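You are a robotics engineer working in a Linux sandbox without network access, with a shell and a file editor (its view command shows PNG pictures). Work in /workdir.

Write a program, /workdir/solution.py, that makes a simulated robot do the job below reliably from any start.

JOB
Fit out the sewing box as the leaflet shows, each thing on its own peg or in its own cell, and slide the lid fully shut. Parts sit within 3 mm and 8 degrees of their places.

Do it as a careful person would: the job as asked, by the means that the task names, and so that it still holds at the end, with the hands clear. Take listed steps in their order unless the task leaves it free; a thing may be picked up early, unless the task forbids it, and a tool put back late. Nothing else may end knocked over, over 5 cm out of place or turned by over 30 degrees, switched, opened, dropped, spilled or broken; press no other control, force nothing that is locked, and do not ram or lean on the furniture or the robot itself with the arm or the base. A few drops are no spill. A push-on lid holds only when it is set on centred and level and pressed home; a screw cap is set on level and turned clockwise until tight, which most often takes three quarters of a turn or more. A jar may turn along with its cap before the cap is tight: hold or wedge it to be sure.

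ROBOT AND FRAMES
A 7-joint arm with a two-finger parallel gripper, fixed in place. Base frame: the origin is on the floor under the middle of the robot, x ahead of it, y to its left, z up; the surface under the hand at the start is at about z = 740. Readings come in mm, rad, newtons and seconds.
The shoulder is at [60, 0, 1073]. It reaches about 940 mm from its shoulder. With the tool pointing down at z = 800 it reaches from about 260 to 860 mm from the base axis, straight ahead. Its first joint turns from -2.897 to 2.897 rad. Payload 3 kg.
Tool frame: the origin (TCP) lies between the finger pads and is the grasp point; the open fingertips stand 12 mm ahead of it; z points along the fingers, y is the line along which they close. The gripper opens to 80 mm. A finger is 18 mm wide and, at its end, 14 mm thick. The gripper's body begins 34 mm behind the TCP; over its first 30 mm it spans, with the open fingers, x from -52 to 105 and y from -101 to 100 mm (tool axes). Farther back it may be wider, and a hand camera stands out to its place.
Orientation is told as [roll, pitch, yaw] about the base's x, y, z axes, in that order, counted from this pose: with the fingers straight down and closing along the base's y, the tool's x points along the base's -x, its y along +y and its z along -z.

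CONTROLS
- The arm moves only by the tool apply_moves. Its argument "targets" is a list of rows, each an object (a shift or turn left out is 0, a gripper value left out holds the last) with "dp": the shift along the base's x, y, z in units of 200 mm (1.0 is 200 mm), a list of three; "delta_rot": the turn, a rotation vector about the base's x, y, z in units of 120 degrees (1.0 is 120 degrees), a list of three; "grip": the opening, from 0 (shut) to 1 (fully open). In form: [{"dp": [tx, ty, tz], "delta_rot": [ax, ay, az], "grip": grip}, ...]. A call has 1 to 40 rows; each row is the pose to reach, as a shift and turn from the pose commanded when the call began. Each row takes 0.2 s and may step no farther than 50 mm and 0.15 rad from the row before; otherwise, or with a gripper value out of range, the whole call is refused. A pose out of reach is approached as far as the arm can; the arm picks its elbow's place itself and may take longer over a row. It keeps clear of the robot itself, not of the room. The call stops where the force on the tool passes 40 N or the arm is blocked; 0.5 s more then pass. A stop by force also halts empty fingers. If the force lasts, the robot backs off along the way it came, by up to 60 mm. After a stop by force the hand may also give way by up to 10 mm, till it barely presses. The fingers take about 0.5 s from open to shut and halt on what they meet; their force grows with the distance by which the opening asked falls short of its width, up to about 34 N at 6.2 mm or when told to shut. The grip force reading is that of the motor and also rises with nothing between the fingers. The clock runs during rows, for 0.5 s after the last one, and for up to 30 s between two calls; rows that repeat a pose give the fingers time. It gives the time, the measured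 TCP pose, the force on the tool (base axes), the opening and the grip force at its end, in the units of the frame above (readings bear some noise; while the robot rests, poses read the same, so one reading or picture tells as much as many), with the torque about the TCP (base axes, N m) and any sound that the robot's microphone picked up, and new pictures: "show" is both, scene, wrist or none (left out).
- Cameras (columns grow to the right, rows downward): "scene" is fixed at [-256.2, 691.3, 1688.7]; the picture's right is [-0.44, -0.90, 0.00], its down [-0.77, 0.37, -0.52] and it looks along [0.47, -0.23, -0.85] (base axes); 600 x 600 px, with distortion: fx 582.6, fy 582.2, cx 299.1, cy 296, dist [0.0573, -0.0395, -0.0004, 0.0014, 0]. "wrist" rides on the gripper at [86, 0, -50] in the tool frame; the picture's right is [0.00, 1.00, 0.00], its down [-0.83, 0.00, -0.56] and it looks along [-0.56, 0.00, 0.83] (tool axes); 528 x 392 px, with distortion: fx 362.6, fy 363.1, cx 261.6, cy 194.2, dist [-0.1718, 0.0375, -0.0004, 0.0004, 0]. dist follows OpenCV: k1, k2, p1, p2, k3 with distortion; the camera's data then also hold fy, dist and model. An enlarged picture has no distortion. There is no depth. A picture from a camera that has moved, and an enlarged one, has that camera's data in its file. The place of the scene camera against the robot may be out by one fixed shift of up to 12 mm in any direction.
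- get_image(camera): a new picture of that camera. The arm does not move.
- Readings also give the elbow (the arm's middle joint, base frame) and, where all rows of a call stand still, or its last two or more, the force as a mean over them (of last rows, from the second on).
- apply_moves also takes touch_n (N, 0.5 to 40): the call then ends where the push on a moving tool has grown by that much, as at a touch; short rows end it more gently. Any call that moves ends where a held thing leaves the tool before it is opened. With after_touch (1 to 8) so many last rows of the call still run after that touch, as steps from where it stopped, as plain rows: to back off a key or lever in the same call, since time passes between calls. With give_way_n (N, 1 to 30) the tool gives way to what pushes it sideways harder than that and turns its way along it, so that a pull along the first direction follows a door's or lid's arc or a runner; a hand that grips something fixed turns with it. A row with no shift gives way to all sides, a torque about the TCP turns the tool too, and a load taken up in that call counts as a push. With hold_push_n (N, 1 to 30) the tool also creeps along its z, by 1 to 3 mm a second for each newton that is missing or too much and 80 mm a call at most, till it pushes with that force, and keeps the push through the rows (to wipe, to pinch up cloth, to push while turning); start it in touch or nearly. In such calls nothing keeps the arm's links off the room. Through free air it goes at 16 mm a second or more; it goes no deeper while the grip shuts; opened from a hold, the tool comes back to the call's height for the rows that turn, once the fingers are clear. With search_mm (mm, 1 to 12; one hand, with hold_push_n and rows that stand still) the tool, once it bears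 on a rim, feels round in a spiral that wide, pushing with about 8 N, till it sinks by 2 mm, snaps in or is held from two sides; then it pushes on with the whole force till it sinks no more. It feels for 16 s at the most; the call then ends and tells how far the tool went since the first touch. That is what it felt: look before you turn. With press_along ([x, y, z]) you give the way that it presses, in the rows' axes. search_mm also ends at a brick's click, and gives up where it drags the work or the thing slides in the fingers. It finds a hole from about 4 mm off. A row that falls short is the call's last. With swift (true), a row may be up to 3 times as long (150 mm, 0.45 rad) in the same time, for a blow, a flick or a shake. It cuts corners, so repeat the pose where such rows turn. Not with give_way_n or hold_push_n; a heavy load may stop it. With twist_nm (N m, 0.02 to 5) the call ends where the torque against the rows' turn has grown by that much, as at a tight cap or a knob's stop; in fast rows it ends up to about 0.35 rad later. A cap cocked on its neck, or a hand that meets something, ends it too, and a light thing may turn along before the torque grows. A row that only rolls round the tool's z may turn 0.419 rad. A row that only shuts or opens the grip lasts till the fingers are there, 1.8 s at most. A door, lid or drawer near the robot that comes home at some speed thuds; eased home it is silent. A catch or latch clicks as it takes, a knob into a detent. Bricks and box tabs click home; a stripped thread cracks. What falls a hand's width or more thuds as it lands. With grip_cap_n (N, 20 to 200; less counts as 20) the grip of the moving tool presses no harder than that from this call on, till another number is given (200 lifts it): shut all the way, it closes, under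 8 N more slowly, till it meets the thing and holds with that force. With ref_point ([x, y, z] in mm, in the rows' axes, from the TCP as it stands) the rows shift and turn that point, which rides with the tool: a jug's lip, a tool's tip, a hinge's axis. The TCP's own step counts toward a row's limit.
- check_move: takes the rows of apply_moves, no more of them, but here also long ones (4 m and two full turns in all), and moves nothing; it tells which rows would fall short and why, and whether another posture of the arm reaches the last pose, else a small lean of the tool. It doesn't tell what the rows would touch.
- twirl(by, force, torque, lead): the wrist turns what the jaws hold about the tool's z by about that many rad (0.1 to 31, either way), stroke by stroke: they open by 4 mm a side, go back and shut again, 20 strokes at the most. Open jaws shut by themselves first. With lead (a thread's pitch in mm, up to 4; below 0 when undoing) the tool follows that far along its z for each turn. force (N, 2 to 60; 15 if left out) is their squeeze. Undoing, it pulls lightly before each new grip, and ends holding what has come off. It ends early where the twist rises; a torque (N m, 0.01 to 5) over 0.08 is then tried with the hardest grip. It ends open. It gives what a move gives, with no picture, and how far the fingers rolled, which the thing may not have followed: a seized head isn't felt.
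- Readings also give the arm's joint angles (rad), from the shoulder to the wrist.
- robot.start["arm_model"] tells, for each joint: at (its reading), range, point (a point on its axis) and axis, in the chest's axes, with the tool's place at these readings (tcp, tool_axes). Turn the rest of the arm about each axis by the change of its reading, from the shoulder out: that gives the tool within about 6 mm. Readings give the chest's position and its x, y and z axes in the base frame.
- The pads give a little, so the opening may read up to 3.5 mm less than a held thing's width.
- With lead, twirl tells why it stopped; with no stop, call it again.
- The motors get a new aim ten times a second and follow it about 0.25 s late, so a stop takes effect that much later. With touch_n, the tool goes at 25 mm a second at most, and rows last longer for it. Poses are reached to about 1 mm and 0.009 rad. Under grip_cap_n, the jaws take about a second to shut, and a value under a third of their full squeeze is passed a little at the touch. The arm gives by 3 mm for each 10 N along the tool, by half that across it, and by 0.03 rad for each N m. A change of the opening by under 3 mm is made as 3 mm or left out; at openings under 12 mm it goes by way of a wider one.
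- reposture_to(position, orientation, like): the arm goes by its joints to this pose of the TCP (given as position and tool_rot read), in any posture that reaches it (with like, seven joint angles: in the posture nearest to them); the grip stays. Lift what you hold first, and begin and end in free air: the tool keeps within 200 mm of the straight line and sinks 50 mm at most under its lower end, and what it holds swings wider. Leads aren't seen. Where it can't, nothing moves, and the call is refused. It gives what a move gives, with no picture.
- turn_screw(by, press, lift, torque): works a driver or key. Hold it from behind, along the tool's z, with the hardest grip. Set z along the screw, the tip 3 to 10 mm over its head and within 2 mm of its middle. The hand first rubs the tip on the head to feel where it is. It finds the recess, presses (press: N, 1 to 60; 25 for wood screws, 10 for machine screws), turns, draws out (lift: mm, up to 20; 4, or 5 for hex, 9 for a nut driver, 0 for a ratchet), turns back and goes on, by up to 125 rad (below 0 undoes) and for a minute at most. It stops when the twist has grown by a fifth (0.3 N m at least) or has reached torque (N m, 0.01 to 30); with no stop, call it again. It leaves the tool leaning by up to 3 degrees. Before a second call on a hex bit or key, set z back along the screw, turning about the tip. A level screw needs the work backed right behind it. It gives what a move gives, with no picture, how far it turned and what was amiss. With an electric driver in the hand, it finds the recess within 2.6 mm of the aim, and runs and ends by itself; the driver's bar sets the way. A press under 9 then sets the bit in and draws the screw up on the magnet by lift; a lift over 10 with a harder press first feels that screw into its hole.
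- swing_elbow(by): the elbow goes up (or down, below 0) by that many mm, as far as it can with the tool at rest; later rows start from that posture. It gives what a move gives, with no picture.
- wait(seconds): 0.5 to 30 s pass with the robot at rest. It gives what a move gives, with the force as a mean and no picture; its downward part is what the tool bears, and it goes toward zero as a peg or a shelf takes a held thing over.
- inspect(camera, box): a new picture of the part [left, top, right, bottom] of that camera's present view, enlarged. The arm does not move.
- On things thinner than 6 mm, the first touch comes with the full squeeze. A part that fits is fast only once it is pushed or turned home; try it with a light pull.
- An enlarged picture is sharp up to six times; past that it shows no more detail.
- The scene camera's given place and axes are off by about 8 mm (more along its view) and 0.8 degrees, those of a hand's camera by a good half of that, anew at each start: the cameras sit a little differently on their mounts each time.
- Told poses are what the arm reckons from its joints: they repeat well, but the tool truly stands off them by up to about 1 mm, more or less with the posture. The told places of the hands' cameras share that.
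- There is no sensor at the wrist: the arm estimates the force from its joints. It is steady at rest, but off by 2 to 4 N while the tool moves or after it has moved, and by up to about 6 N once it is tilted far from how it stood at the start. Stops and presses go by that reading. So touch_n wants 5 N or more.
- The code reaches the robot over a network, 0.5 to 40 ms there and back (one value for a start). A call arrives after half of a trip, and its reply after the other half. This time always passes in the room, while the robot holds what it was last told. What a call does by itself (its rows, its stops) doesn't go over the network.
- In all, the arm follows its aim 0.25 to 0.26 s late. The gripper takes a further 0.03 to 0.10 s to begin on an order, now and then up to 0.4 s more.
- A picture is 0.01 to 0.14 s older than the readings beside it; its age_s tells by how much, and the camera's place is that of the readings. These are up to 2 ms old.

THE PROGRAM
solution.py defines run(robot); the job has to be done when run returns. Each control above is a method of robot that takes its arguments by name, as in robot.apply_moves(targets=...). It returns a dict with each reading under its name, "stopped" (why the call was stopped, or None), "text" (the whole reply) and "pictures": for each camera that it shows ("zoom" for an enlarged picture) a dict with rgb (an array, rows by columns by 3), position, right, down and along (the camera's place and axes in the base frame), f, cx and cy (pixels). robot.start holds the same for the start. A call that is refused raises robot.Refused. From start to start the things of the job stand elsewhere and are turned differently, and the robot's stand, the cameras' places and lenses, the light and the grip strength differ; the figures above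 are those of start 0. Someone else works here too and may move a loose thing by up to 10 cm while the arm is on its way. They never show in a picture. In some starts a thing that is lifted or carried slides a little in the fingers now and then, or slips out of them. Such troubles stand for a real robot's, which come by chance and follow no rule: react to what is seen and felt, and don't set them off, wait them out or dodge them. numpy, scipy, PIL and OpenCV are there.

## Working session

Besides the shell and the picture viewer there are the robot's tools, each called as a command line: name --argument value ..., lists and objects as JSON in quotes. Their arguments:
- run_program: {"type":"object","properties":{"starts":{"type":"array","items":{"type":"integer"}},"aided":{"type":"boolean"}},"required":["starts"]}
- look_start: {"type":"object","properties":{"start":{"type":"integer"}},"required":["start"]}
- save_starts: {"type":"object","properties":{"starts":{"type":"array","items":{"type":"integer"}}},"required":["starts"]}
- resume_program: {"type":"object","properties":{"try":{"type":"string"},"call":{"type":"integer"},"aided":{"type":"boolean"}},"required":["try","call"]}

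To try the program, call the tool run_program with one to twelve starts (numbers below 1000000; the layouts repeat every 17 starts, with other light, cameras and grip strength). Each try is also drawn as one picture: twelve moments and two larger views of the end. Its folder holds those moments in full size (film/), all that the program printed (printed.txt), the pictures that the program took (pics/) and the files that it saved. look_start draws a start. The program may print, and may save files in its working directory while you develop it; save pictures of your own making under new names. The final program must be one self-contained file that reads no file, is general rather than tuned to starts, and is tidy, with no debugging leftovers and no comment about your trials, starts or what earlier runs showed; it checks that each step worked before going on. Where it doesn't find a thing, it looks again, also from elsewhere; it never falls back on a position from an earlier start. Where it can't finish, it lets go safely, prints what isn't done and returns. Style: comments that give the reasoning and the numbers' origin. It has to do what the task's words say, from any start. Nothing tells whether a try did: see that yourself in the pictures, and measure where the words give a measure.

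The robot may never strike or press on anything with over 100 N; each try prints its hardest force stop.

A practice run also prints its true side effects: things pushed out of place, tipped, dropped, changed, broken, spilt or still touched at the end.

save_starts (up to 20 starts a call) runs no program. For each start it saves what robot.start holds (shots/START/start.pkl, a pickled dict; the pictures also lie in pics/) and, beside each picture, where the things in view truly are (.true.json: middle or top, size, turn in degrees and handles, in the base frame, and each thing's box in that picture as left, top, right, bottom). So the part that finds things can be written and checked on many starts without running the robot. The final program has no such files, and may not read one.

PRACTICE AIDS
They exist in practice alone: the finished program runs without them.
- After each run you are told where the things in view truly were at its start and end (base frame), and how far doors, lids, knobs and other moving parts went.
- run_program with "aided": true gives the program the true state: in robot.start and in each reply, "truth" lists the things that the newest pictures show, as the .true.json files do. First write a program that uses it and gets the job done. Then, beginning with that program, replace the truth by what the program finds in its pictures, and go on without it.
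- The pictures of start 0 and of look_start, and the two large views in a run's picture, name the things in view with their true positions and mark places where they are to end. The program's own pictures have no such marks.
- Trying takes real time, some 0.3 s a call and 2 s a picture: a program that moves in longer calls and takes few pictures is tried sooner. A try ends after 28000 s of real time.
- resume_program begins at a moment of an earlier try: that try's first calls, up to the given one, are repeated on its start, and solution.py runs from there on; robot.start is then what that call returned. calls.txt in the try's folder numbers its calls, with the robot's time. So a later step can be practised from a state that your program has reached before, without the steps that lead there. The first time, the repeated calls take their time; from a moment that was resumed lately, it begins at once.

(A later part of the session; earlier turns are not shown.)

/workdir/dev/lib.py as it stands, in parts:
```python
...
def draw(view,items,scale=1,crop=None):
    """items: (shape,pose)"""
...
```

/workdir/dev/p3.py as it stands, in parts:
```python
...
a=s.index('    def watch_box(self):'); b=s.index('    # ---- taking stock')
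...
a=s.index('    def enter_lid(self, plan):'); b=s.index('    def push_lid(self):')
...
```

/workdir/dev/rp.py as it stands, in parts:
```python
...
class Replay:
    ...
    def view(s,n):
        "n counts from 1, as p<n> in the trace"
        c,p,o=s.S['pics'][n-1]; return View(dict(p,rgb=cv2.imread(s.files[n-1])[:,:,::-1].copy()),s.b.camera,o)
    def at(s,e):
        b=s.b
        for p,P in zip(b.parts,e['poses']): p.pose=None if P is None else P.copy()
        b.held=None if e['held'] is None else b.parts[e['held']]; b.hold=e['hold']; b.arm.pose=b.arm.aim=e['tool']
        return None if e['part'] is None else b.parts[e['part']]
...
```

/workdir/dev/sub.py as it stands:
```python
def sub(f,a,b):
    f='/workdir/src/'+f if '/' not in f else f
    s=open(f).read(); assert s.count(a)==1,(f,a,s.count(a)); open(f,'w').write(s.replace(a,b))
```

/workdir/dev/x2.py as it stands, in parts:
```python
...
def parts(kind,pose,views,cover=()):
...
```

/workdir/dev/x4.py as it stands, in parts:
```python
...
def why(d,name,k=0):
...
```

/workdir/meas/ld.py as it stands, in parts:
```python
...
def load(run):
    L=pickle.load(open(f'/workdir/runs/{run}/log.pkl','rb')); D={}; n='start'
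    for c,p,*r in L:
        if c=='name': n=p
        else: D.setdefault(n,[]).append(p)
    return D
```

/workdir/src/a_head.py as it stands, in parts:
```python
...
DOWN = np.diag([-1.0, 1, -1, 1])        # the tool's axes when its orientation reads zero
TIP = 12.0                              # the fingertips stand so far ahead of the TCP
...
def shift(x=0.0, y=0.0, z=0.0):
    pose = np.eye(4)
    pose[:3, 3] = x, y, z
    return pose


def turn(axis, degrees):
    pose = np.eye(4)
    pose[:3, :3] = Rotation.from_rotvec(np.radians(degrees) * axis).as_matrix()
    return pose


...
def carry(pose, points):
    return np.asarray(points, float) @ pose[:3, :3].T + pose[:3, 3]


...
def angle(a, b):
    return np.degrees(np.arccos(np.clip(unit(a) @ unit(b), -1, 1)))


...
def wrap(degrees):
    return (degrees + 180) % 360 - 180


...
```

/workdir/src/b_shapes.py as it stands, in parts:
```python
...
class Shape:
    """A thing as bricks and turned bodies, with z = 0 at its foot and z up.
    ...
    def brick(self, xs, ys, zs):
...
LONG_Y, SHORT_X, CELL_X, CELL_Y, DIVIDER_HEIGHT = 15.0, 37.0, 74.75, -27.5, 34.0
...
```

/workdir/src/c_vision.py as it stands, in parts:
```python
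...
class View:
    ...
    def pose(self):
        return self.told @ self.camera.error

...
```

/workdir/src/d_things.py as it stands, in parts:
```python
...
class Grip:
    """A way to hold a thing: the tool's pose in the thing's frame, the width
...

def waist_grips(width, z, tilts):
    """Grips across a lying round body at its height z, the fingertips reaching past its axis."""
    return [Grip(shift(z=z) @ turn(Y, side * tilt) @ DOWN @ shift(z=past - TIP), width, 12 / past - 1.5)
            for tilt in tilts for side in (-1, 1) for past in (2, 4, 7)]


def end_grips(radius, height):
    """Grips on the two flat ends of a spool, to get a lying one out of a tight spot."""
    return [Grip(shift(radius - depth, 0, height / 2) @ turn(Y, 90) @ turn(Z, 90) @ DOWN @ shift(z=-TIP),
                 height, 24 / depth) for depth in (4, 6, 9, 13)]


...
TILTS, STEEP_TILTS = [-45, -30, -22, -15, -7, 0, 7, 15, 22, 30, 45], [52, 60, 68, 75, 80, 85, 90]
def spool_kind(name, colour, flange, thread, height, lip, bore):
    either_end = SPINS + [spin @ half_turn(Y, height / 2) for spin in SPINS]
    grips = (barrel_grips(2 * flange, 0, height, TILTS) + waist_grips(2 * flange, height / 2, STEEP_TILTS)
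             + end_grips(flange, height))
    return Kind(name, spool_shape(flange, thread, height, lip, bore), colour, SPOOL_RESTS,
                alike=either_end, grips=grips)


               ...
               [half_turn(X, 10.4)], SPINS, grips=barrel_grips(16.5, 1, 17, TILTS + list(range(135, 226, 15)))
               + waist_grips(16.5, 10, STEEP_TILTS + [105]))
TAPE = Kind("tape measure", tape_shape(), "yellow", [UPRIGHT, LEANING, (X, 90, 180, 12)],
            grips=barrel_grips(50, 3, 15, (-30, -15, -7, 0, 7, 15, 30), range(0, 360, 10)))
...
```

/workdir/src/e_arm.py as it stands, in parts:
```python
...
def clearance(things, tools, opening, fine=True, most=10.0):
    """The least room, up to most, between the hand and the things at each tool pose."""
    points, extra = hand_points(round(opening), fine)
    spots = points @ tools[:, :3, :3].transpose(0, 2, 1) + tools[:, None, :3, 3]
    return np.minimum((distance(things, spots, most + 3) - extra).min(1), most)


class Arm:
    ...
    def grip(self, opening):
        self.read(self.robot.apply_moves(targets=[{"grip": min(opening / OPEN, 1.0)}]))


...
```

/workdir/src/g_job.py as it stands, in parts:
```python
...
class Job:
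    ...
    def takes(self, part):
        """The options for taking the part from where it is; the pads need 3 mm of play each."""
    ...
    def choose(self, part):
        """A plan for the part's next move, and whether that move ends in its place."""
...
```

View /workdir/v/a.png

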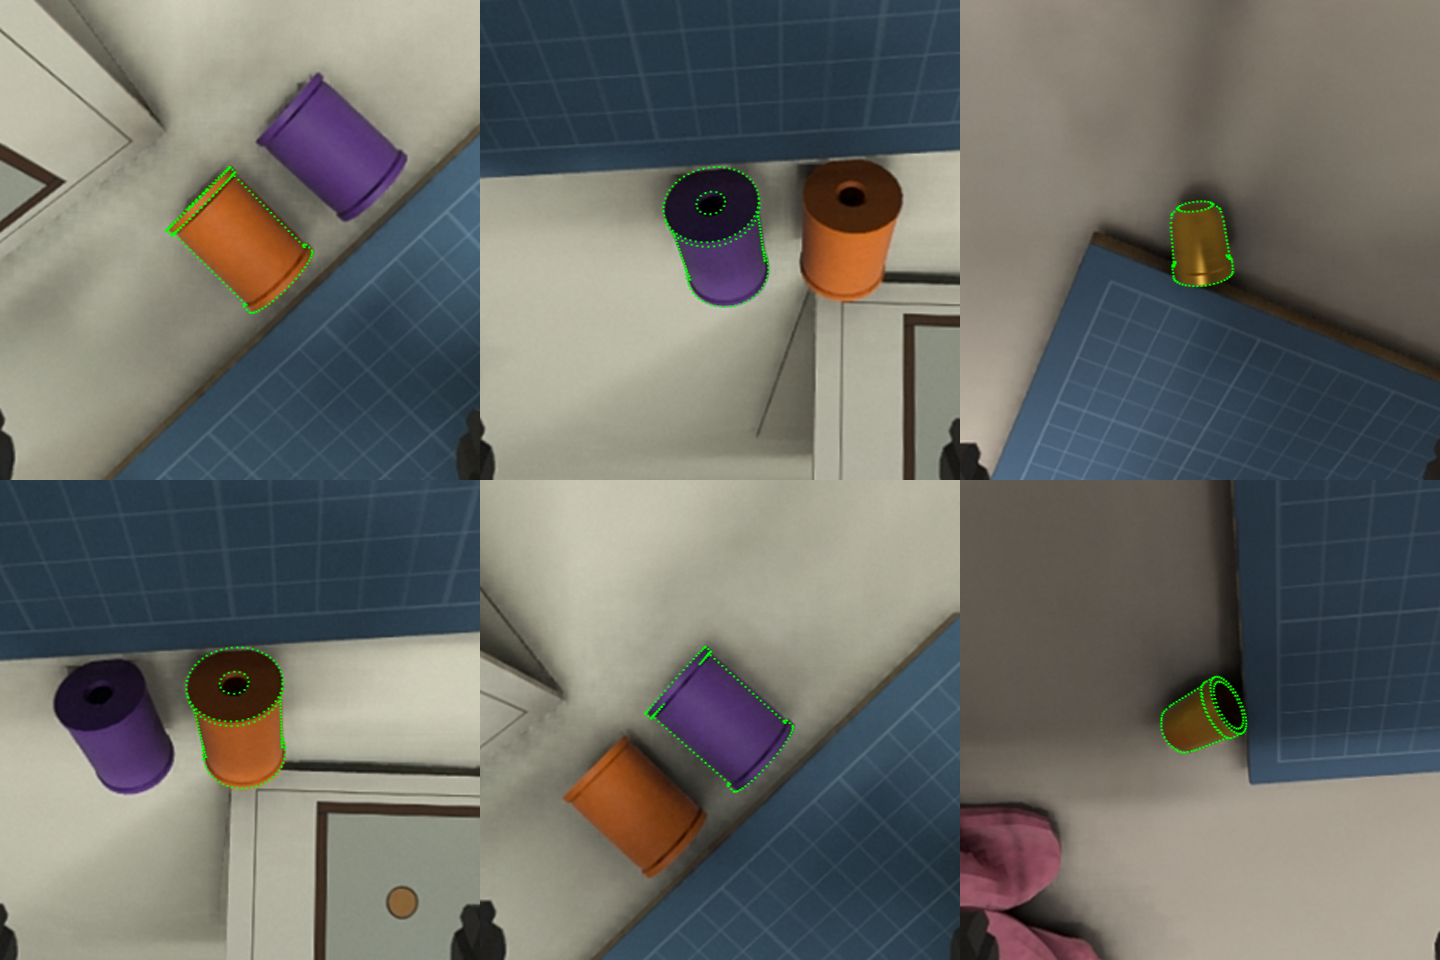

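```bash
cd /workdir/dev && python3 - <<'E'
from sub import sub
f='/workdir/src/d_things.py'
sub(f,'''def waist_grips(width, z, tilts):
    """Grips across a lying round body at its height z, the fingertips reaching past its axis."""
    return [Grip(shift(z=z) @ turn(Y, side * tilt) @ DOWN @ shift(z=past - TIP), width, 12 / past - 1.5)
            for tilt in tilts for side in (-1, 1) for past in (2, 4, 7)]
''','''def waist_grips(width, waist, offsets, tilts):
    """Grips across a lying round body, at its waist or so far off it; the fingertips reach past its axis."""
    return [Grip(shift(z=waist + offset) @ turn(Y, side * tilt) @ DOWN @ shift(z=past - TIP),
                 width, 12 / past - 1.5 + offset / 3)
            for offset, tilt, side, past in itertools.product(offsets, tilts, (-1, 1), (2, 4, 7))]
''')
sub(f,"waist_grips(2 * flange, height / 2, STEEP_TILTS)\n             + end_grips(flange, height))","end_grips(flange, height)\n             + waist_grips(2 * flange, height / 2, (0, height / 3), STEEP_TILTS))")
sub(f,"waist_grips(16.5, 10, STEEP_TILTS + [105])","waist_grips(16.5, 10, (0, 4, 8), STEEP_TILTS + [105])")
E
cat > x5.py <<'E'
from rp import *
def state(d,name,k=0):
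    R=Replay(d); b=R.b; j=R.job
    e=[e for e in R.ev if e['name']=='locate' and b.parts[e['part']].kind.name==name and e['pic']>20][k]; p=R.at(e); return R,b,j,p
def show(j,p,txt):
    t=time.time(); pl,f=j.choose(p); print(txt,f,f'{pl.cost:.1f} gcost {pl.grip.cost:.1f} w {pl.grip.width}',np.array(pl.rooms),[round(angle(T[:3,2],-Z)) for T in pl.tools],f'{time.time()-t:.1f}s')
if __name__=='__main__':
    R,b,j,p=state('016_start6','thimble'); show(j,p,'thimble')
    R,b,j,p=state('016_start16','purple reel'); o=j.steps[4]; P,O=p.pose,o.pose; ax=b.board[:3,0]
    for do,dp in ((0,0),(-20,0),(0,20),(0,200),(-200,0),(-200,20),(20,200),(-20,200)):
        o.pose=shift(*do*ax)@O; p.pose=shift(*dp*ax)@P
        if abs(do)<100: show(j,o,f'{do},{dp} orange')
        if abs(dp)<100: show(j,p,f'{do},{dp} purple')
E
OMP_NUM_THREADS=1 timeout 550 python3 x5.py
```

```text
thimble False inf gcost 4.9 w 16.5 [0. 0.] [140, 30] 2.6s
0,0 orange False inf gcost 4.9 w 25.9 [0. 0.] [135, 30] 0.8s
0,0 purple False inf gcost 4.9 w 25.9 [0. 0.] [135, 30] 0.5s
-20,0 orange False 20.2 gcost 1.5 w 25.9 [2.2  7.44] [23, 53] 0.8s
-20,0 purple False 15.8 gcost 5.3 w 25.9 [ 5.79 10.  ] [22, 53] 0.8s
0,20 orange False 12.1 gcost 1.5 w 25.9 [6.03 7.44] [22, 53] 1.0s
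0,20 purple False 19.6 gcost 0.0 w 25.9 [ 2.26 10.  ] [46, 30] 0.9s
0,200 orange False 12.1 gcost 1.5 w 25.9 [6.03 7.44] [22, 53] 1.0s
-200,0 purple False 15.8 gcost 5.3 w 25.9 [ 5.79 10.  ] [22, 53] 0.8s
-200,20 purple False 19.6 gcost 0.0 w 25.9 [ 2.26 10.  ] [46, 30] 0.9s
20,200 orange False 12.5 gcost 1.5 w 25.9 [6.03 7.44] [22, 53] 1.0s
-20,200 orange False 20.2 gcost 1.5 w 25.9 [2.2  7.44] [23, 53] 0.7s
```

```bash
cd /workdir/dev && cat > x6.py <<'E'
from x4 import *
import x4
why('016_start6','thimble')
from x5 import state
R,b,j,p=state('016_start6','thimble')
print(carry(inv(b.board),carry(p.pose,p.shape.edges[:,:3]))[:,2].min(), carry(inv(b.board),carry(p.pose,[(0,0,0),(0,0,10),(0,0,20)])))
o=j.takes(p)
for g,G in enumerate(o.grips):
    if g>=len(o.grips)-144 and g%3==0:
        ok=np.nonzero(np.isfinite(o.plain[g]))[0]
        if len(ok):
            r=clearance(o.obstacles,o.tools[g,ok],G.width+6,True); k=r.argmax(); q=inv(b.board)@o.tools[g,ok[k]]
            print(g,carry(G.pose,(0,0,12)),f'{r[k]:.1f}',q[:3,2],q[:3,1])
E
OMP_NUM_THREADS=1 timeout 550 python3 x6.py | cut -c1-200
```

```text
016_start6 77 thimble board [373.29 155.55   7.61] axis [ 0.85  0.52 -0.09] leaflet [ 393.59 -136.53    7.61] box [376.43  63.87  -0.94] r 779.0 shoulder [  91.92 -570.64  334.72]
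  plan take only inf [np.float64(inf), np.float64(inf)]
   room -0.0 g231 w16.5 gcost 7.2 plain 3.5 x [0.88 0.45 0.16] z [ 0.09  0.18 -0.98] {'ground': -0.0, 'leaf': 10.0, 'clut': 10.0, 'box': 10.0, 'other': 10.0}
   room -0.0 g228 w16.5 gcost 7.2 plain 3.5 x [-0.88 -0.45 -0.16] z [ 0.09  0.18 -0.98] {'ground': -0.0, 'leaf': 10.0, 'clut': 6.2, 'box': 10.0, 'other': 10.0}
   room -0.1 g231 w16.5 gcost 7.2 plain 7.1 x [0.88 0.45 0.16] z [ 0.15  0.06 -0.99] {'ground': -0.1, 'leaf': 10.0, 'clut': 10.0, 'box': 10.0, 'other': 10.0}
   room -0.1 g228 w16.5 gcost 7.2 plain 7.1 x [-0.88 -0.45 -0.16] z [ 0.15  0.06 -0.99] {'ground': -0.1, 'leaf': 10.0, 'clut': 5.2, 'box': 10.0, 'other': 10.0}
   room -0.5 g232 w16.5 gcost 4.2 plain 7.2 x [0.88 0.45 0.16] z [ 0.15  0.06 -0.99] {'ground': -0.5, 'leaf': 10.0, 'clut': 9.2, 'box': 10.0, 'other': 10.0}
-0.5372401437817871 [[364.44 150.18   8.54]
 [372.95 155.34   7.64]
 [381.47 160.51   6.74]]
108 [1.93 0.   9.48] -13.8 [-0.52  0.23 -0.83] [-0.47  0.73  0.5 ]
111 [-1.93  0.    9.48] -13.8 [-0.52  0.23 -0.83] [ 0.47 -0.73 -0.5 ]
114 [1.97 0.   9.65] -10.2 [-0.41  0.18 -0.89] [-0.47  0.8   0.38]
117 [-1.97  0.    9.65] -11.2 [-0.45  0.28 -0.85] [ 0.46 -0.74 -0.49]
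120 [1.99 0.   9.83] -8.9 [-0.39  0.33 -0.86] [-0.44  0.76  0.49]
123 [-1.99  0.    9.83] -10.3 [-0.34  0.23 -0.91] [ 0.46 -0.8  -0.37]
126 [ 2.  0. 10.] -6.0 [-0.27  0.28 -0.92] [-0.45  0.81  0.37]
129 [-2.  0. 10.] -9.4 [-0.14  0.06 -0.99] [ 0.51 -0.85 -0.12]
132 [ 1.93  0.   10.52] -1.7 [ 0.02  0.28 -0.96] [-0.42  0.87  0.24]
135 [-1.93  0.   10.52] -1.7 [ 0.02  0.28 -0.96] [ 0.42 -0.87 -0.24]
156 [ 1.93  0.   13.48] -16.6 [-0.54  0.27 -0.8 ] [-0.35  0.8   0.5 ]
159 [-1.93  0.   13.48] -16.6 [-0.54  0.27 -0.8 ] [ 0.35 -0.8  -0.5 ]
162 [ 1.97  0.   13.65] -10.7 [-0.41  0.18 -0.89] [-0.47  0.8   0.38]
165 [-1.97  0.   13.65] -11.5 [-0.45  0.28 -0.85] [ 0.46 -0.74 -0.49]
168 [ 1.99  0.   13.83] -9.2 [-0.39  0.33 -0.86] [-0.44  0.76  0.49]
171 [-1.99  0.   13.83] -11.0 [-0.4   0.34 -0.85] [ 0.41 -0.76 -0.5 ]
174 [ 2.  0. 14.] -6.3 [-0.27  0.28 -0.92] [-0.45  0.81  0.37]
177 [-2.  0. 14.] -9.7 [-0.14  0.06 -0.99] [ 0.51 -0.85 -0.12]
180 [ 1.93  0.   14.52] -2.1 [ 0.09  0.18 -0.98] [-0.47  0.87  0.12]
183 [-1.93  0.   14.52] -2.1 [ 0.09  0.18 -0.98] [ 0.47 -0.87 -0.12]
204 [ 1.93  0.   17.48] -29.1 [-0.58  0.33 -0.75] [-0.4   0.69  0.61]
207 [-1.93  0.   17.48] -29.1 [-0.58  0.33 -0.75] [ 0.4  -0.69 -0.61]
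210 [ 1.97  0.   17.65] -10.5 [-0.42  0.2  -0.89] [-0.43  0.82  0.38]
213 [-1.97  0.   17.65] -11.8 [-0.42  0.2  -0.89] [ 0.43 -0.82 -0.38]
216 [ 1.99  0.   17.83] -9.0 [-0.29  0.15 -0.95] [-0.46  0.85  0.27]
219 [-1.99  0.   17.83] -10.6 [-0.34  0.23 -0.91] [ 0.46 -0.8  -0.37]
222 [ 2.  0. 18.] -6.5 [-0.15  0.07 -0.99] [-0.5   0.85  0.14]
225 [-2.  0. 18.] -9.2 [-0.14  0.06 -0.99] [ 0.51 -0.85 -0.12]
228 [ 1.93  0.   18.52] -0.0 [ 0.09  0.18 -0.98] [-0.47  0.87  0.12]
231 [-1.93  0.   18.52] -0.0 [ 0.09  0.18 -0.98] [ 0.47 -0.87 -0.12]
```

```bash
cd /workdir/dev && grep -n -i -E "lid|watch" ../runs/016_start3/trace.txt | cut -c1-170 | head -40; cat > x7.py <<'E'
from rp import *
ims=[]
for d in ['015_start0','016_start1','016_start3','016_start12']:
    R=Replay(d)
    ns=[n for n,(c,p,o) in enumerate(R.S['pics']) if c=='zoom']; print(d,ns)
    for n in ns[:2]: ims.append(cv2.resize(cv2.imread(R.files[n]),(400,400),interpolation=cv2.INTER_AREA))
print(cv2.imread(R.files[n]).shape)
cv2.imwrite('/workdir/v/a.png',np.vstack([np.hstack(ims[0::2]),np.hstack(ims[1::2])]))
E
OMP_NUM_THREADS=1 timeout 550 python3 x7.py
```

```text
110:[743s p126] locate lid fit0.71 [   2.4 -183.    12. ] tilt 0 yaw -45 
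111:[743s p126]   lid depth 0.0 [-231.1 -183.   -49.7] [-0.  -0.  -0.1]
115:[760s p130]   watch [-19.2  68.7  -1.7] force [-1.6 -1.6 -0.3]
116:[764s p131]   watch [-14.4  -0.2  -0. ] force [ 0.7 -2.3 -2.1]
117:[764s p131]   lid depth 1.7 [-1.7 -0.9  0.6] [ 0.   0.1 -0.2]
118:[764s p131]   lid depth 1.7 [-1.7 -0.9  0.6] [ 0.   0.1 -0.2]
120:[771s p133]   watch [ -8.9   6.6 -10.2] force [-1.5 -0.4  0.9]
121:[776s p134]   watch [ 5. -0. -0.] force [ 1.1 -3.9  1.8]
122:[776s p134]   lid depth 20.8 [-20.8  -0.1   0.1] [-0.  -0.1 -0. ]
123:[780s p135]   watch [ 7.8  0.  -0. ] force [-0.8 -3.9  0. ]
124:[780s p135]   lid depth 52.3 [-52.3   0.5   0. ] [-0.  -0.1 -0. ]
125:[780s p135]   lid depth 52.3 [-52.3   0.5   0. ] [-0.  -0.1 -0. ]
128:[793s p137] locate lid fit0.35 find [103.5   2.4  66. ] tilt 0 yaw -44 
129:[793s p137]   lid depth 0.0 [-130.     2.4    4.3] [-0.  -0.1  0.7]
132:[803s p140] locate lid fit0.35 find [103.7   2.3  66.5] tilt 0 yaw -44 
133:[803s p140]   lid depth 0.0 [-129.8    2.3    4.8] [-0.  -0.1  0.7]
137:[820s p144]   watch [ -9.2   6.9 -10.5] force [ 0.7 -2.3  0.9]
138:[824s p145]   watch [-10.7  -1.1  -0. ] force [ 3.  -4.6 -0.7]
139:[824s p145]   lid depth 0.0 [-4.9 10.6 -0.7] [ 0.  -0.2  2.4]
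140:[824s p145]   lid depth 0.0 [-4.9 10.6 -0.7] [ 0.  -0.2  2.4]
142:[832s p147]   watch [-10.2   6.9  -9.7] force [-1.8 -2.4  0.9]
143:[836s p148]   watch [-0.1 -0.1  0.1] force [-0.9 -3.7 -0.7]
144:[836s p148]   lid depth 16.8 [-16.8  -0.4   1.3] [-0.1  0.1 -0.2]
145:[840s p149]   watch [-0.  0.  0.] force [-0.9 -3.3  0.2]
146:[840s p149]   lid depth 45.1 [-45.1  -0.9   1.4] [-0.2  0.   0.2]
147:[840s p149]   lid depth 45.1 [-45.1  -0.9   1.4] [-0.2  0.   0.2]
150:[852s p151] locate lid fit0.38 find [102.7  -2.   64.5] tilt 0 yaw -46 
151:[852s p151]   lid depth 130.8 [-130.8   -2.     2.8] [-0.  -0.1  1.6]
153:[874s p153] locate lid fit0.50 find0.67 [ 1.7  0.9 66.6] tilt 4 yaw -47 
154:[874s p153]   lid depth 0.0 [-231.8    0.     5. ] [-2.8  3.1  0.1]
158:[892s p157]   watch [-14.1  10.6  -9.2] force [ 0.7 -1.8  1.8]
159:[896s p158]   watch [-10.5   0.1   0.1] force [ 2.6 -5.3 -0.7]
160:[896s p158]   lid depth 4.2 [-4.2 -0.6  1.1] [-0.1 -0.2 -0.1]
161:[896s p158]   lid depth 4.2 [-4.2 -0.6  1.1] [-0.1 -0.2 -0.1]
163:[904s p160]   watch [-14.2  10.6  -9.2] force [-1.6 -1.7  0.9]
164:[907s p161]   watch [-10.5   0.1   0.1] force [ 0.9 -5.4 -2.1]
165:[907s p161]   lid depth 3.9 [-3.9 -1.5 -0.6] [ 0.1 -0.  -0.3]
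166:[907s p161]   lid depth 3.9 [-3.9 -1.5 -0.6] [ 0.1 -0.  -0.3]
168:[914s p163]   watch [-14.1  10.7  -9.2] force [-1.8 -0.9  0.9]
169:[918s p164]   watch [-10.8  -0.1   0.1] force [ 1.6 -4.3  2. ]
015_start0 [153, 154, 155]
016_start1 [126, 127, 128]
016_start3 [129, 130, 132, 133, 134, 143, 144, 146, 147, 148, 156, 157, 159, 160, 162, 163, 165, 166, 173, 174, 175]
016_start12 [125, 126, 127]
(600, 600, 3)
```

View /workdir/v/a.png

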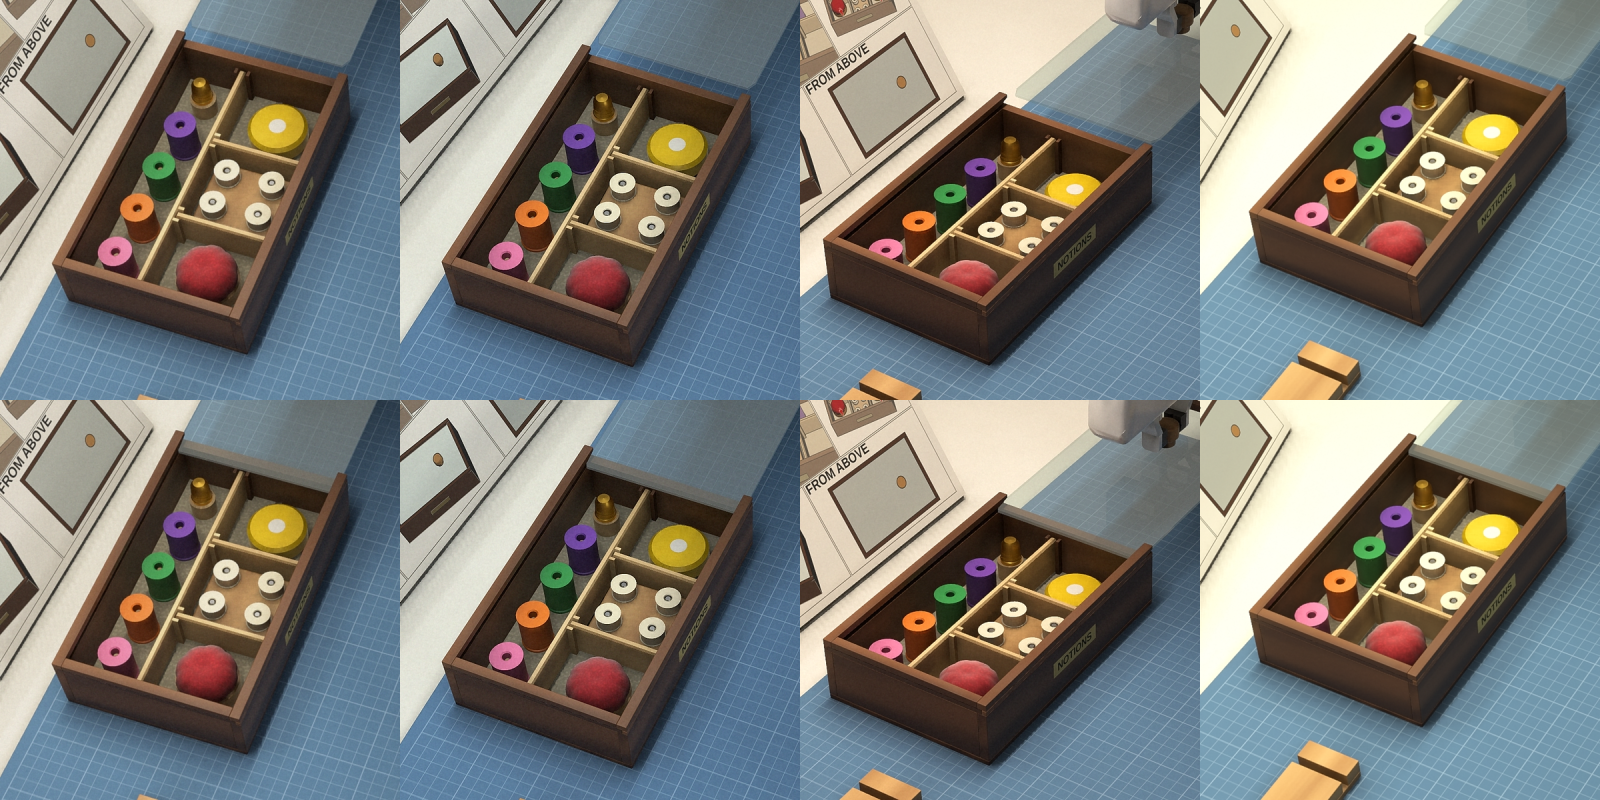

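```bash
cd /workdir && ls runs/016_start12 runs | head -70; cat runs/016_start12/printed.txt | head; ls dev; cd dev; python3 - <<'E'
import pickle
S=pickle.load(open('/workdir/runs/016_start12/trace.pkl','rb'))
for t in S['events'][-3]['truth'][:4]: print(t)
E
```

```text
runs:
002_start1
003_start0
004_start0
005_start0
006_start0
007_start0
008_start0
009_start15
010_start17
010_start18
010_start19
010_start20
010_start21
010_start22
010_start23
010_start24
010_start25
011_start26
011_start27
011_start28
011_start29
011_start30
011_start31
011_start32
011_start33
012_start0
013_start0
013_start5
013_start7
014_start0
014_start16
014_start5
015_start0
015_start1
016_start1
016_start12
016_start16
016_start3
016_start6
016_start8

runs/016_start12:
calls.txt
film
film.png
pics
printed.txt
solution.py
trace.pkl
trace.txt
Done: all parts are in place and the lid is shut.
cal.pkl
cal15.pkl
chk.py
leaf.pkl
lib.py
o1.txt
o2.txt
p1.py
p2.py
p3.py
poses0.pkl
poses1.pkl
poses10.pkl
poses11.pkl
poses12.pkl
poses13.pkl
poses14.pkl
poses15.pkl
poses16.pkl
poses2.pkl
poses3.pkl
poses4.pkl
poses5.pkl
poses6.pkl
poses7.pkl
poses8.pkl
poses9.pkl
prof.out
rp.py
sm.py
sub.py
t1.py
t2.py
t3.py
t4.py
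t5.py
t6.py
t7.py
t8.py
t9.py
trace.py
u1.py
u2.py
u3.py
u4.py
u5.py
u6.py
u7.py
u8.py
u9.py
v1.py
v2.py
v3.py
v4.py
v5.py
w1.py
w2.py
w3.py
w4.py
x1.py
x2.py
x3.pkl
x3.py
x4.py
x5.py
x6.py
x7.py
{'name': 'walnut sewing box', 'centre': [494.0, 496.0, 778.0], 'size': [236.0, 151.0, 59.0], 'yaw': -45.0, 'tilt': 0, 'foot_top_z': [749.0, 808.0]}
{'name': 'long divider', 'centre': [504.0, 505.0, 771.0], 'size': [219.0, 10.0, 34.0], 'yaw': -45.0, 'tilt': 0, 'foot_top_z': [754.0, 788.0]}
{'name': 'short divider', 'centre': [502.0, 451.0, 771.0], 'size': [79.0, 5.0, 34.0], 'yaw': -135.0, 'tilt': 0, 'foot_top_z': [754.0, 788.0]}
{'name': 'short divider', 'centre': [449.0, 503.0, 771.0], 'size': [79.0, 5.0, 34.0], 'yaw': 45.0, 'tilt': 0, 'foot_top_z': [754.0, 788.0]}
```

```bash
cd /workdir/dev; cat > x8.py <<'E'
from rp import *
for d in ['015_start0','015_start1']+[f'016_start{s}' for s in (1,3,6,8,12,16)]:
    R=Replay(d); T={}
    e=[e for e in R.ev if e['name']=='recheck'][0]; tr=e['truth']
    bx=[t for t in tr if 'sewing box' in t['name']][0]; B=shift(*bx['centre'])@turn(Z,bx['yaw'])@shift(z=-29.5)
    out=[]
    for key,pl in (('block',(0,CELL_Y)),('tape',(CELL_X,CELL_Y)),('pincushion',(-CELL_X,CELL_Y))):
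        for t in tr:
            if key in t['name']: out.append(f"{key} {carry(inv(B),t['centre'])[:2]-pl} {wrap(t['yaw']-bx['yaw']):.0f}")
    print(d,' | '.join(out))
E
OMP_NUM_THREADS=1 timeout 550 python3 x8.py; grep -h -E "let go" -B0 -A2 ../runs/01[56]*/trace.txt | grep -E "locate (bobbin block|tape|pinc)" | cut -c1-150
```

```text
015_start0 block [-0.71 -0.08] -179 | tape [0.2  0.63] 19 | pincushion [ 0.5  -0.08] 159
015_start1 block [-0.2 -1.5] 0 | tape [ 0.71 -0.89] 27 | pincushion [0.97 0.05] -24
016_start1 block [-0.71 -0.08] 1 | tape [ 0.2  -0.78] 18 | pincushion [-0.2  -0.78] 51
016_start3 block [-0.71 -0.08] 0 | tape [0.2  0.63] 0 | pincushion [-0.2   0.63] 71
016_start6 block [0.71 1.34] -179 | tape [0.2  0.63] -3 | pincushion [ 0.5  -0.08] 92
016_start8 block [-0.23 -0.09] -180 | tape [0.69 0.53] 4 | pincushion [-1.14 -0.7 ] -168
016_start12 block [-1.41  0.63] -180 | tape [-0.5  -0.08] 2 | pincushion [ 0.5  -0.08] -140
016_start16 block [0.67 1.43] 177 | tape [-0.51  1.56] 1 | pincushion [-0.56 -0.75] -88
[359s p66] locate bobbin block fit0.58 find0.58 [-187.5 -248.8   15.2] tilt 0 yaw 69 | est-true [0.4 0.3 0.4] tilt 0 yaw -111.0
[390s p70] locate bobbin block fit0.37 find0.37,0.17 HOME err 0.7 mm 0.3 deg [-0.3 -0.1 -0.7] | est-true [0.6 0.1 0. ] tilt 0 yaw 136.0
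[793s p133] locate tape measure fit0.67 HOME err 0.9 mm 0.1 deg [ 0.7  0.2 -0.5] | est-true [ 1.   0.2 -0.3] tilt 0 yaw -26.0
[801s p135] locate pincushion fit0.46 find0.46 [-332.  -260.8   18. ] tilt 0 yaw -0 | est-true [ 0.5 -0.2 -1.2] tilt 0 yaw -21.0
[833s p139] locate pincushion fit0.54 find0.55 HOME err 1.4 mm 0.1 deg [ 0.5  0.5 -1.2] | est-true [ 0.5  0.3 -0.9] tilt 0 yaw 114.0
[387s p68] locate bobbin block fit0.56 find0.56 [-198.7 -145.3   14.5] tilt 0 yaw 142 | est-true [1.7 0.2 0. ] tilt 0 yaw 142.0
[421s p72] locate bobbin block fit0.36 find0.36 HOME err 1.7 mm 0.2 deg [-0.7 -1.4 -0.3] | est-true [0.6 0.1 0.3] tilt 0 yaw -46.0
[616s p105] locate tape measure fit0.72 [ 291.  -167.     9.3] tilt 0 yaw 0 | est-true [ 0.6 -0.4  0.2] tilt 0 yaw 53.0
[662s p112] locate tape measure fit0.68 HOME err 0.8 mm 0.0 deg [ 0.4 -0.6 -0.3] | est-true [0.8 0.6 0.8] tilt 0 yaw -19.0
[670s p114] locate pincushion fit0.43 find0.43 [-356.1 -166.8   16.9] tilt 0 yaw -0 | est-true [ 1.1  0.7 -1. ] tilt 0 yaw -75.0
[698s p118] locate pincushion fit0.52 find0.52 HOME err 1.4 mm 0.0 deg [ 0.5  0.3 -1.2] | est-true [ 1.2  0.9 -0.2] tilt 0 yaw -70.0
[455s p75] locate bobbin block fit0.38 find0.37 HOME err 0.7 mm 1.5 deg [-0.2  0.4 -0.5] | est-true [ 1.7 -0.3  0.1] tilt 0 yaw -44.0
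[645s p105] locate tape measure fit0.75 [ 290.7 -173.2    9.7] tilt 0 yaw 0 | est-true [ 0.2 -0.4 -0.3] tilt 0 yaw 53.0
[689s p112] locate tape measure fit0.69 HOME err 0.9 mm 0.1 deg [ 0.4 -0.  -0.8] | est-true [ 0.8  0.3 -1.1] tilt 0 yaw -27.0
[696s p114] locate pincushion fit0.45 find0.46 [-356.3 -163.6   16.8] tilt 0 yaw 0 | est-true [ 0.5  1.  -2.3] tilt 0 yaw -75.0
[725s p118] locate pincushion fit0.46 find0.46 HOME err 1.5 mm 0.1 deg [-0.1 -1.  -1.1] | est-true [ 0.7  0.1 -1.3] tilt 0 yaw 6.0
[514s p81] locate bobbin block fit0.34 find0.34 HOME err 1.2 mm 0.2 deg [-0.6  0.6 -0.8] | est-true [ 0.4 -0.5 -0.1] tilt 0 yaw 135.0
[675s p107] locate tape measure fit0.67 [ 302.3 -259.8    9.6] tilt 0 yaw -0 | est-true [ 0.1 -0.7 -1. ] tilt 0 yaw -126.0
[706s p111] locate tape measure fit0.69 HOME err 0.7 mm 0.1 deg [ 0.4 -0.4 -0.4] | est-true [ 0.9 -0.7 -0.2] tilt 0 yaw -43.0
[713s p113] locate pincushion fit0.27 find0.43 [-366.7 -147.6   14.7] tilt 10 yaw 0 | est-true [ 0.7 -0.2 -1.8] tilt 21 yaw 167.0
[742s p117] locate pincushion fit0.48 find0.48 HOME err 1.6 mm 0.1 deg [ 0.6  0.  -1.5] | est-true [ 0.1 -0.1 -1.5] tilt 0 yaw 175.0
[588s p105] locate bobbin block fit0.58 find0.58 [-128.2 -253.6   14.5] tilt 0 yaw 153 | est-true [-1.1 -1.2 -0. ] tilt 0 yaw 153.0
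[1009s p183] locate tape measure fit0.56 find0.57 HOME err 2.0 mm 0.0 deg [-1.1  1.5 -0.7] | est-true [-2.  -0.2 -0.6] tilt 0 yaw -58.0
[1047s p189] locate pincushion fit0.48 find0.48 HOME err 1.7 mm 0.0 deg [-0.2 -0.1 -1.7] | est-true [-1.3 -1.  -1.7] tilt 0 yaw -147.0
[457s p79] locate bobbin block fit0.57 find0.57 [-190.9 -218.8   14.8] tilt 0 yaw 73 | est-true [0.6 0.8 0.1] tilt 0 yaw 73.0
[487s p83] locate bobbin block fit0.34 find0.34,0.19 HOME err 1.0 mm 0.3 deg [-0.6  0.  -0.8] | est-true [0.9 1.3 0. ] tilt 0 yaw -45.0
[687s p115] locate tape measure fit0.62 HOME err 0.5 mm 0.0 deg [ 0.2  0.1 -0.4] | est-true [ 0.4  0.8 -0.1] tilt 0 yaw -45.0
[695s p117] locate pincushion fit0.51 find0.50 [-399.3  -88.1    7.9] tilt 0 yaw -0 | est-true [ 0.4  0.6 -1.4] tilt 0 yaw -29.0
[723s p121] locate pincushion fit0.52 find0.52 HOME err 1.4 mm 0.0 deg [-0.1  0.6 -1.3] | est-true [ 1.3  0.6 -0.9] tilt 0 yaw 26.0
[529s p83] locate bobbin block fit0.36 find0.36,0.16 HOME err 0.9 mm 0.2 deg [ 0.4  0.4 -0.7] | est-true [-0.   0.  -1.3] tilt 0 yaw 135.0
[761s p119] locate tape measure fit0.72 [ 271.6 -150.7    9.6] tilt 0 yaw -0 | est-true [ 0.3 -0.6 -1.1] tilt 0 yaw 1.0
[793s p124] locate tape measure fit0.70 HOME err 0.7 mm 0.1 deg [ 0.3  0.  -0.6] | est-true [ 0.7 -0.7 -1.6] tilt 0 yaw -48.0
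[801s p126] locate pincushion fit0.53 find0.54 [-446.2 -177.2    8.7] tilt 0 yaw 0 | est-true [ 0.5 -0.  -1.8] tilt 0 yaw 11.0
[829s p130] locate pincushion fit0.51 find0.50 HOME err 1.4 mm 0.1 deg [-0.3 -0.1 -1.4] | est-true [-0.3 -0.5 -2.4] tilt 0 yaw 47.0
[710s p131] locate bobbin block fit0.48 find0.47 [-172.3 -168.3   15.3] tilt 0 yaw 72 | est-true [-0.2  1.3  0.5] tilt 0 yaw -108.0
[915s p176] locate tape measure fit0.58 find0.57 HOME err 1.0 mm 1.9 deg [ 0.4 -0.6 -0.8] | est-true [ 0.2  0.3 -0.8] tilt 0 yaw -42.0
[952s p182] locate pincushion fit0.43 find0.42,0.15 HOME err 1.3 mm 0.0 deg [-0.9  0.1 -0.9] | est-true [ 1.  -0.  -1.2] tilt 0 yaw 146.0
```

```bash
cd /workdir/dev; for d in 015_start0 015_start1 016_start1 016_start3 016_start6 016_start8 016_start12; do grep -h -A5 " tab " ../runs/$d/trace.txt | grep -E "tab|hold|locate" | cut -c1-170; done; cat > x9.py <<'E'
from rp import *
ims=[]
for d in ['015_start0','015_start1','016_start1','016_start3']:
    R=Replay(d); b=R.b
    e=[e for e in R.ev if e['name']=='locate' and b.parts[e['part']].kind is TAPE and e['pic']>30][0]; p=R.at(e)
    t=[t for t in e['truth'] if 'tape' in t['name']][0]
    e2=[x for x in R.ev if x['name']=='pick' and x['pic']>=e['pic']][0]; print(d,e['pic'],e2['pic'],t)
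    row=[]
    for n in list(range(e['pic']-1,e2['pic']+1))[:5]:
        v=R.view(n); sh=Shape(1).brick((25,27.5),(-3,3),(5,13)); P=shift(*p.pose[:3,3])@turn(Z,t['yaw'])
        row.append(draw(v,[(sh,P)],crop=(p.middle,36,320)))
    ims.append(np.hstack(row+[row[0]*0]*(5-len(row))))
cv2.imwrite('/workdir/v/a.png',np.vstack(ims))
E
OMP_NUM_THREADS=1 timeout 550 python3 x9.py
```

```text
[762s p129]   tab [ 357.8 -202.8    9.8] tilt 0 yaw 32 | est-true [ 0.5  0.2 -0.1] tilt 0 yaw 50.0
[780s p131]   hold 0.67 moved [-0.2  0.1  0. ] turned [ 0.3 -0.5  0.1] | est-true [ 0.1  0.5 -0.5] tilt 1 yaw -26.0
[793s p133] locate tape measure fit0.67 HOME err 0.9 mm 0.1 deg [ 0.7  0.2 -0.5] | est-true [ 1.   0.2 -0.3] tilt 0 yaw -26.0
[628s p108]   tab [ 291.  -167.     9.3] tilt 0 yaw 26 | est-true [ 0.6 -0.4  0.2] tilt 0 yaw 53.0
[649s p110]   hold 0.69 moved [ 0.1 -0.5 -0.9] turned [-0.6  0.6 -0.2] | est-true [1.5 0.2 0.8] tilt 1 yaw -19.0
[662s p112] locate tape measure fit0.68 HOME err 0.8 mm 0.0 deg [ 0.4 -0.6 -0.3] | est-true [0.8 0.6 0.8] tilt 0 yaw -19.0
[657s p108]   tab [ 290.7 -173.2    9.7] tilt 0 yaw 34 | est-true [ 0.2 -0.4 -0.3] tilt 0 yaw 53.0
[676s p110]   hold 0.59 moved [0.5 0.  0.3] turned [-0.5  0.3 -0.1] w 48.4 | est-true [ 0.9 -0.2 -0.3] tilt 1 yaw -26.0
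[689s p112] locate tape measure fit0.69 HOME err 0.9 mm 0.1 deg [ 0.4 -0.  -0.8] | est-true [ 0.8  0.3 -1.1] tilt 0 yaw -27.0
[656s p111]   tab [ 341.8 -182.9    9.8] tilt 0 yaw 164 | est-true [ 0.4  0.6 -0.2] tilt 0 yaw 164.0
[674s p113]   hold 0.61 moved [-0.1  0.3  0.1] turned [ 0.3 -0.3  0. ] w 48.6 | est-true [0.8 0.3 0.6] tilt 1 yaw -45.0
[687s p115] locate tape measure fit0.62 HOME err 0.5 mm 0.0 deg [ 0.2  0.1 -0.4] | est-true [ 0.4  0.8 -0.1] tilt 0 yaw -45.0
[728s p115]   tab [ 357.8 -183.1    9.3] tilt 0 yaw 130 | est-true [-0.1 -0.1 -1.4] tilt 0 yaw 131.0
[750s p117]   hold 0.68 moved [-0.1  0.3 -0.3] turned [-0.   0.1  0. ] w 48.6 | est-true [ 0.3 -0.  -1.4] tilt 0 yaw 1.0
[764s p120]   tab [ 271.6 -150.7    9.6] tilt 0 yaw 4 | est-true [ 0.3 -0.6 -1.1] tilt 0 yaw 1.0
[779s p122]   hold 0.59 moved [-0.4 -0.1 -0.2] turned [-0.  0.  0.] w 48.6 | est-true [ 0.1 -0.8 -1.1] tilt 0 yaw -47.0
[793s p124] locate tape measure fit0.70 HOME err 0.7 mm 0.1 deg [ 0.3  0.  -0.6] | est-true [ 0.7 -0.7 -1.6] tilt 0 yaw -48.0
[872s p169]   tab [ 217.1 -156.6    9.8] tilt 0 yaw -36 | est-true [ 0.4 -0.2 -0.2] tilt 0 yaw -34.0
[890s p171]   hold 0.51 moved [-0.6 -0.2 -0. ] turned [-0.1  0.1  0. ] w 48.3 | est-true [ 0.5  0.2 -0.4] tilt 1 yaw -43.0
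[896s p173] locate box fit0.37 find [ 0.   0.  29.5] tilt 0 yaw -45 | est-true [ 0.8  0.2 -0.8] tilt 0 yaw -45.0
[675s p107]   tab [ 302.3 -259.8    9.6] tilt 0 yaw -128 | est-true [ 0.1 -0.7 -1. ] tilt 0 yaw -126.0
[693s p109]   hold 0.61 moved [ 0.7 -0.3  0.4] turned [-0.1 -0.  -0. ] w 48.3 | est-true [ 0.5 -0.4 -0. ] tilt 1 yaw -44.0
[706s p111] locate tape measure fit0.69 HOME err 0.7 mm 0.1 deg [ 0.4 -0.4 -0.4] | est-true [ 0.9 -0.7 -0.2] tilt 0 yaw -43.0
015_start0 126 130 {'name': 'round tape measure', 'centre': [465.0, 176.0, 758.0], 'size': [50.0, 50.0, 18.0], 'yaw': 50.0, 'tilt': 0, 'foot_top_z': [749.0, 767.0]}
015_start1 105 109 {'name': 'round tape measure', 'centre': [471.0, 132.0, 758.0], 'size': [50.0, 50.0, 18.0], 'yaw': 53.0, 'tilt': 0, 'foot_top_z': [749.0, 767.0]}
016_start1 105 109 {'name': 'round tape measure', 'centre': [471.0, 132.0, 758.0], 'size': [50.0, 50.0, 18.0], 'yaw': 53.0, 'tilt': 0, 'foot_top_z': [749.0, 767.0]}
016_start3 109 112 {'name': 'round tape measure', 'centre': [573.0, 160.0, 758.0], 'size': [50.0, 50.0, 18.0], 'yaw': 164.0, 'tilt': 0, 'foot_top_z': [749.0, 767.0]}
```

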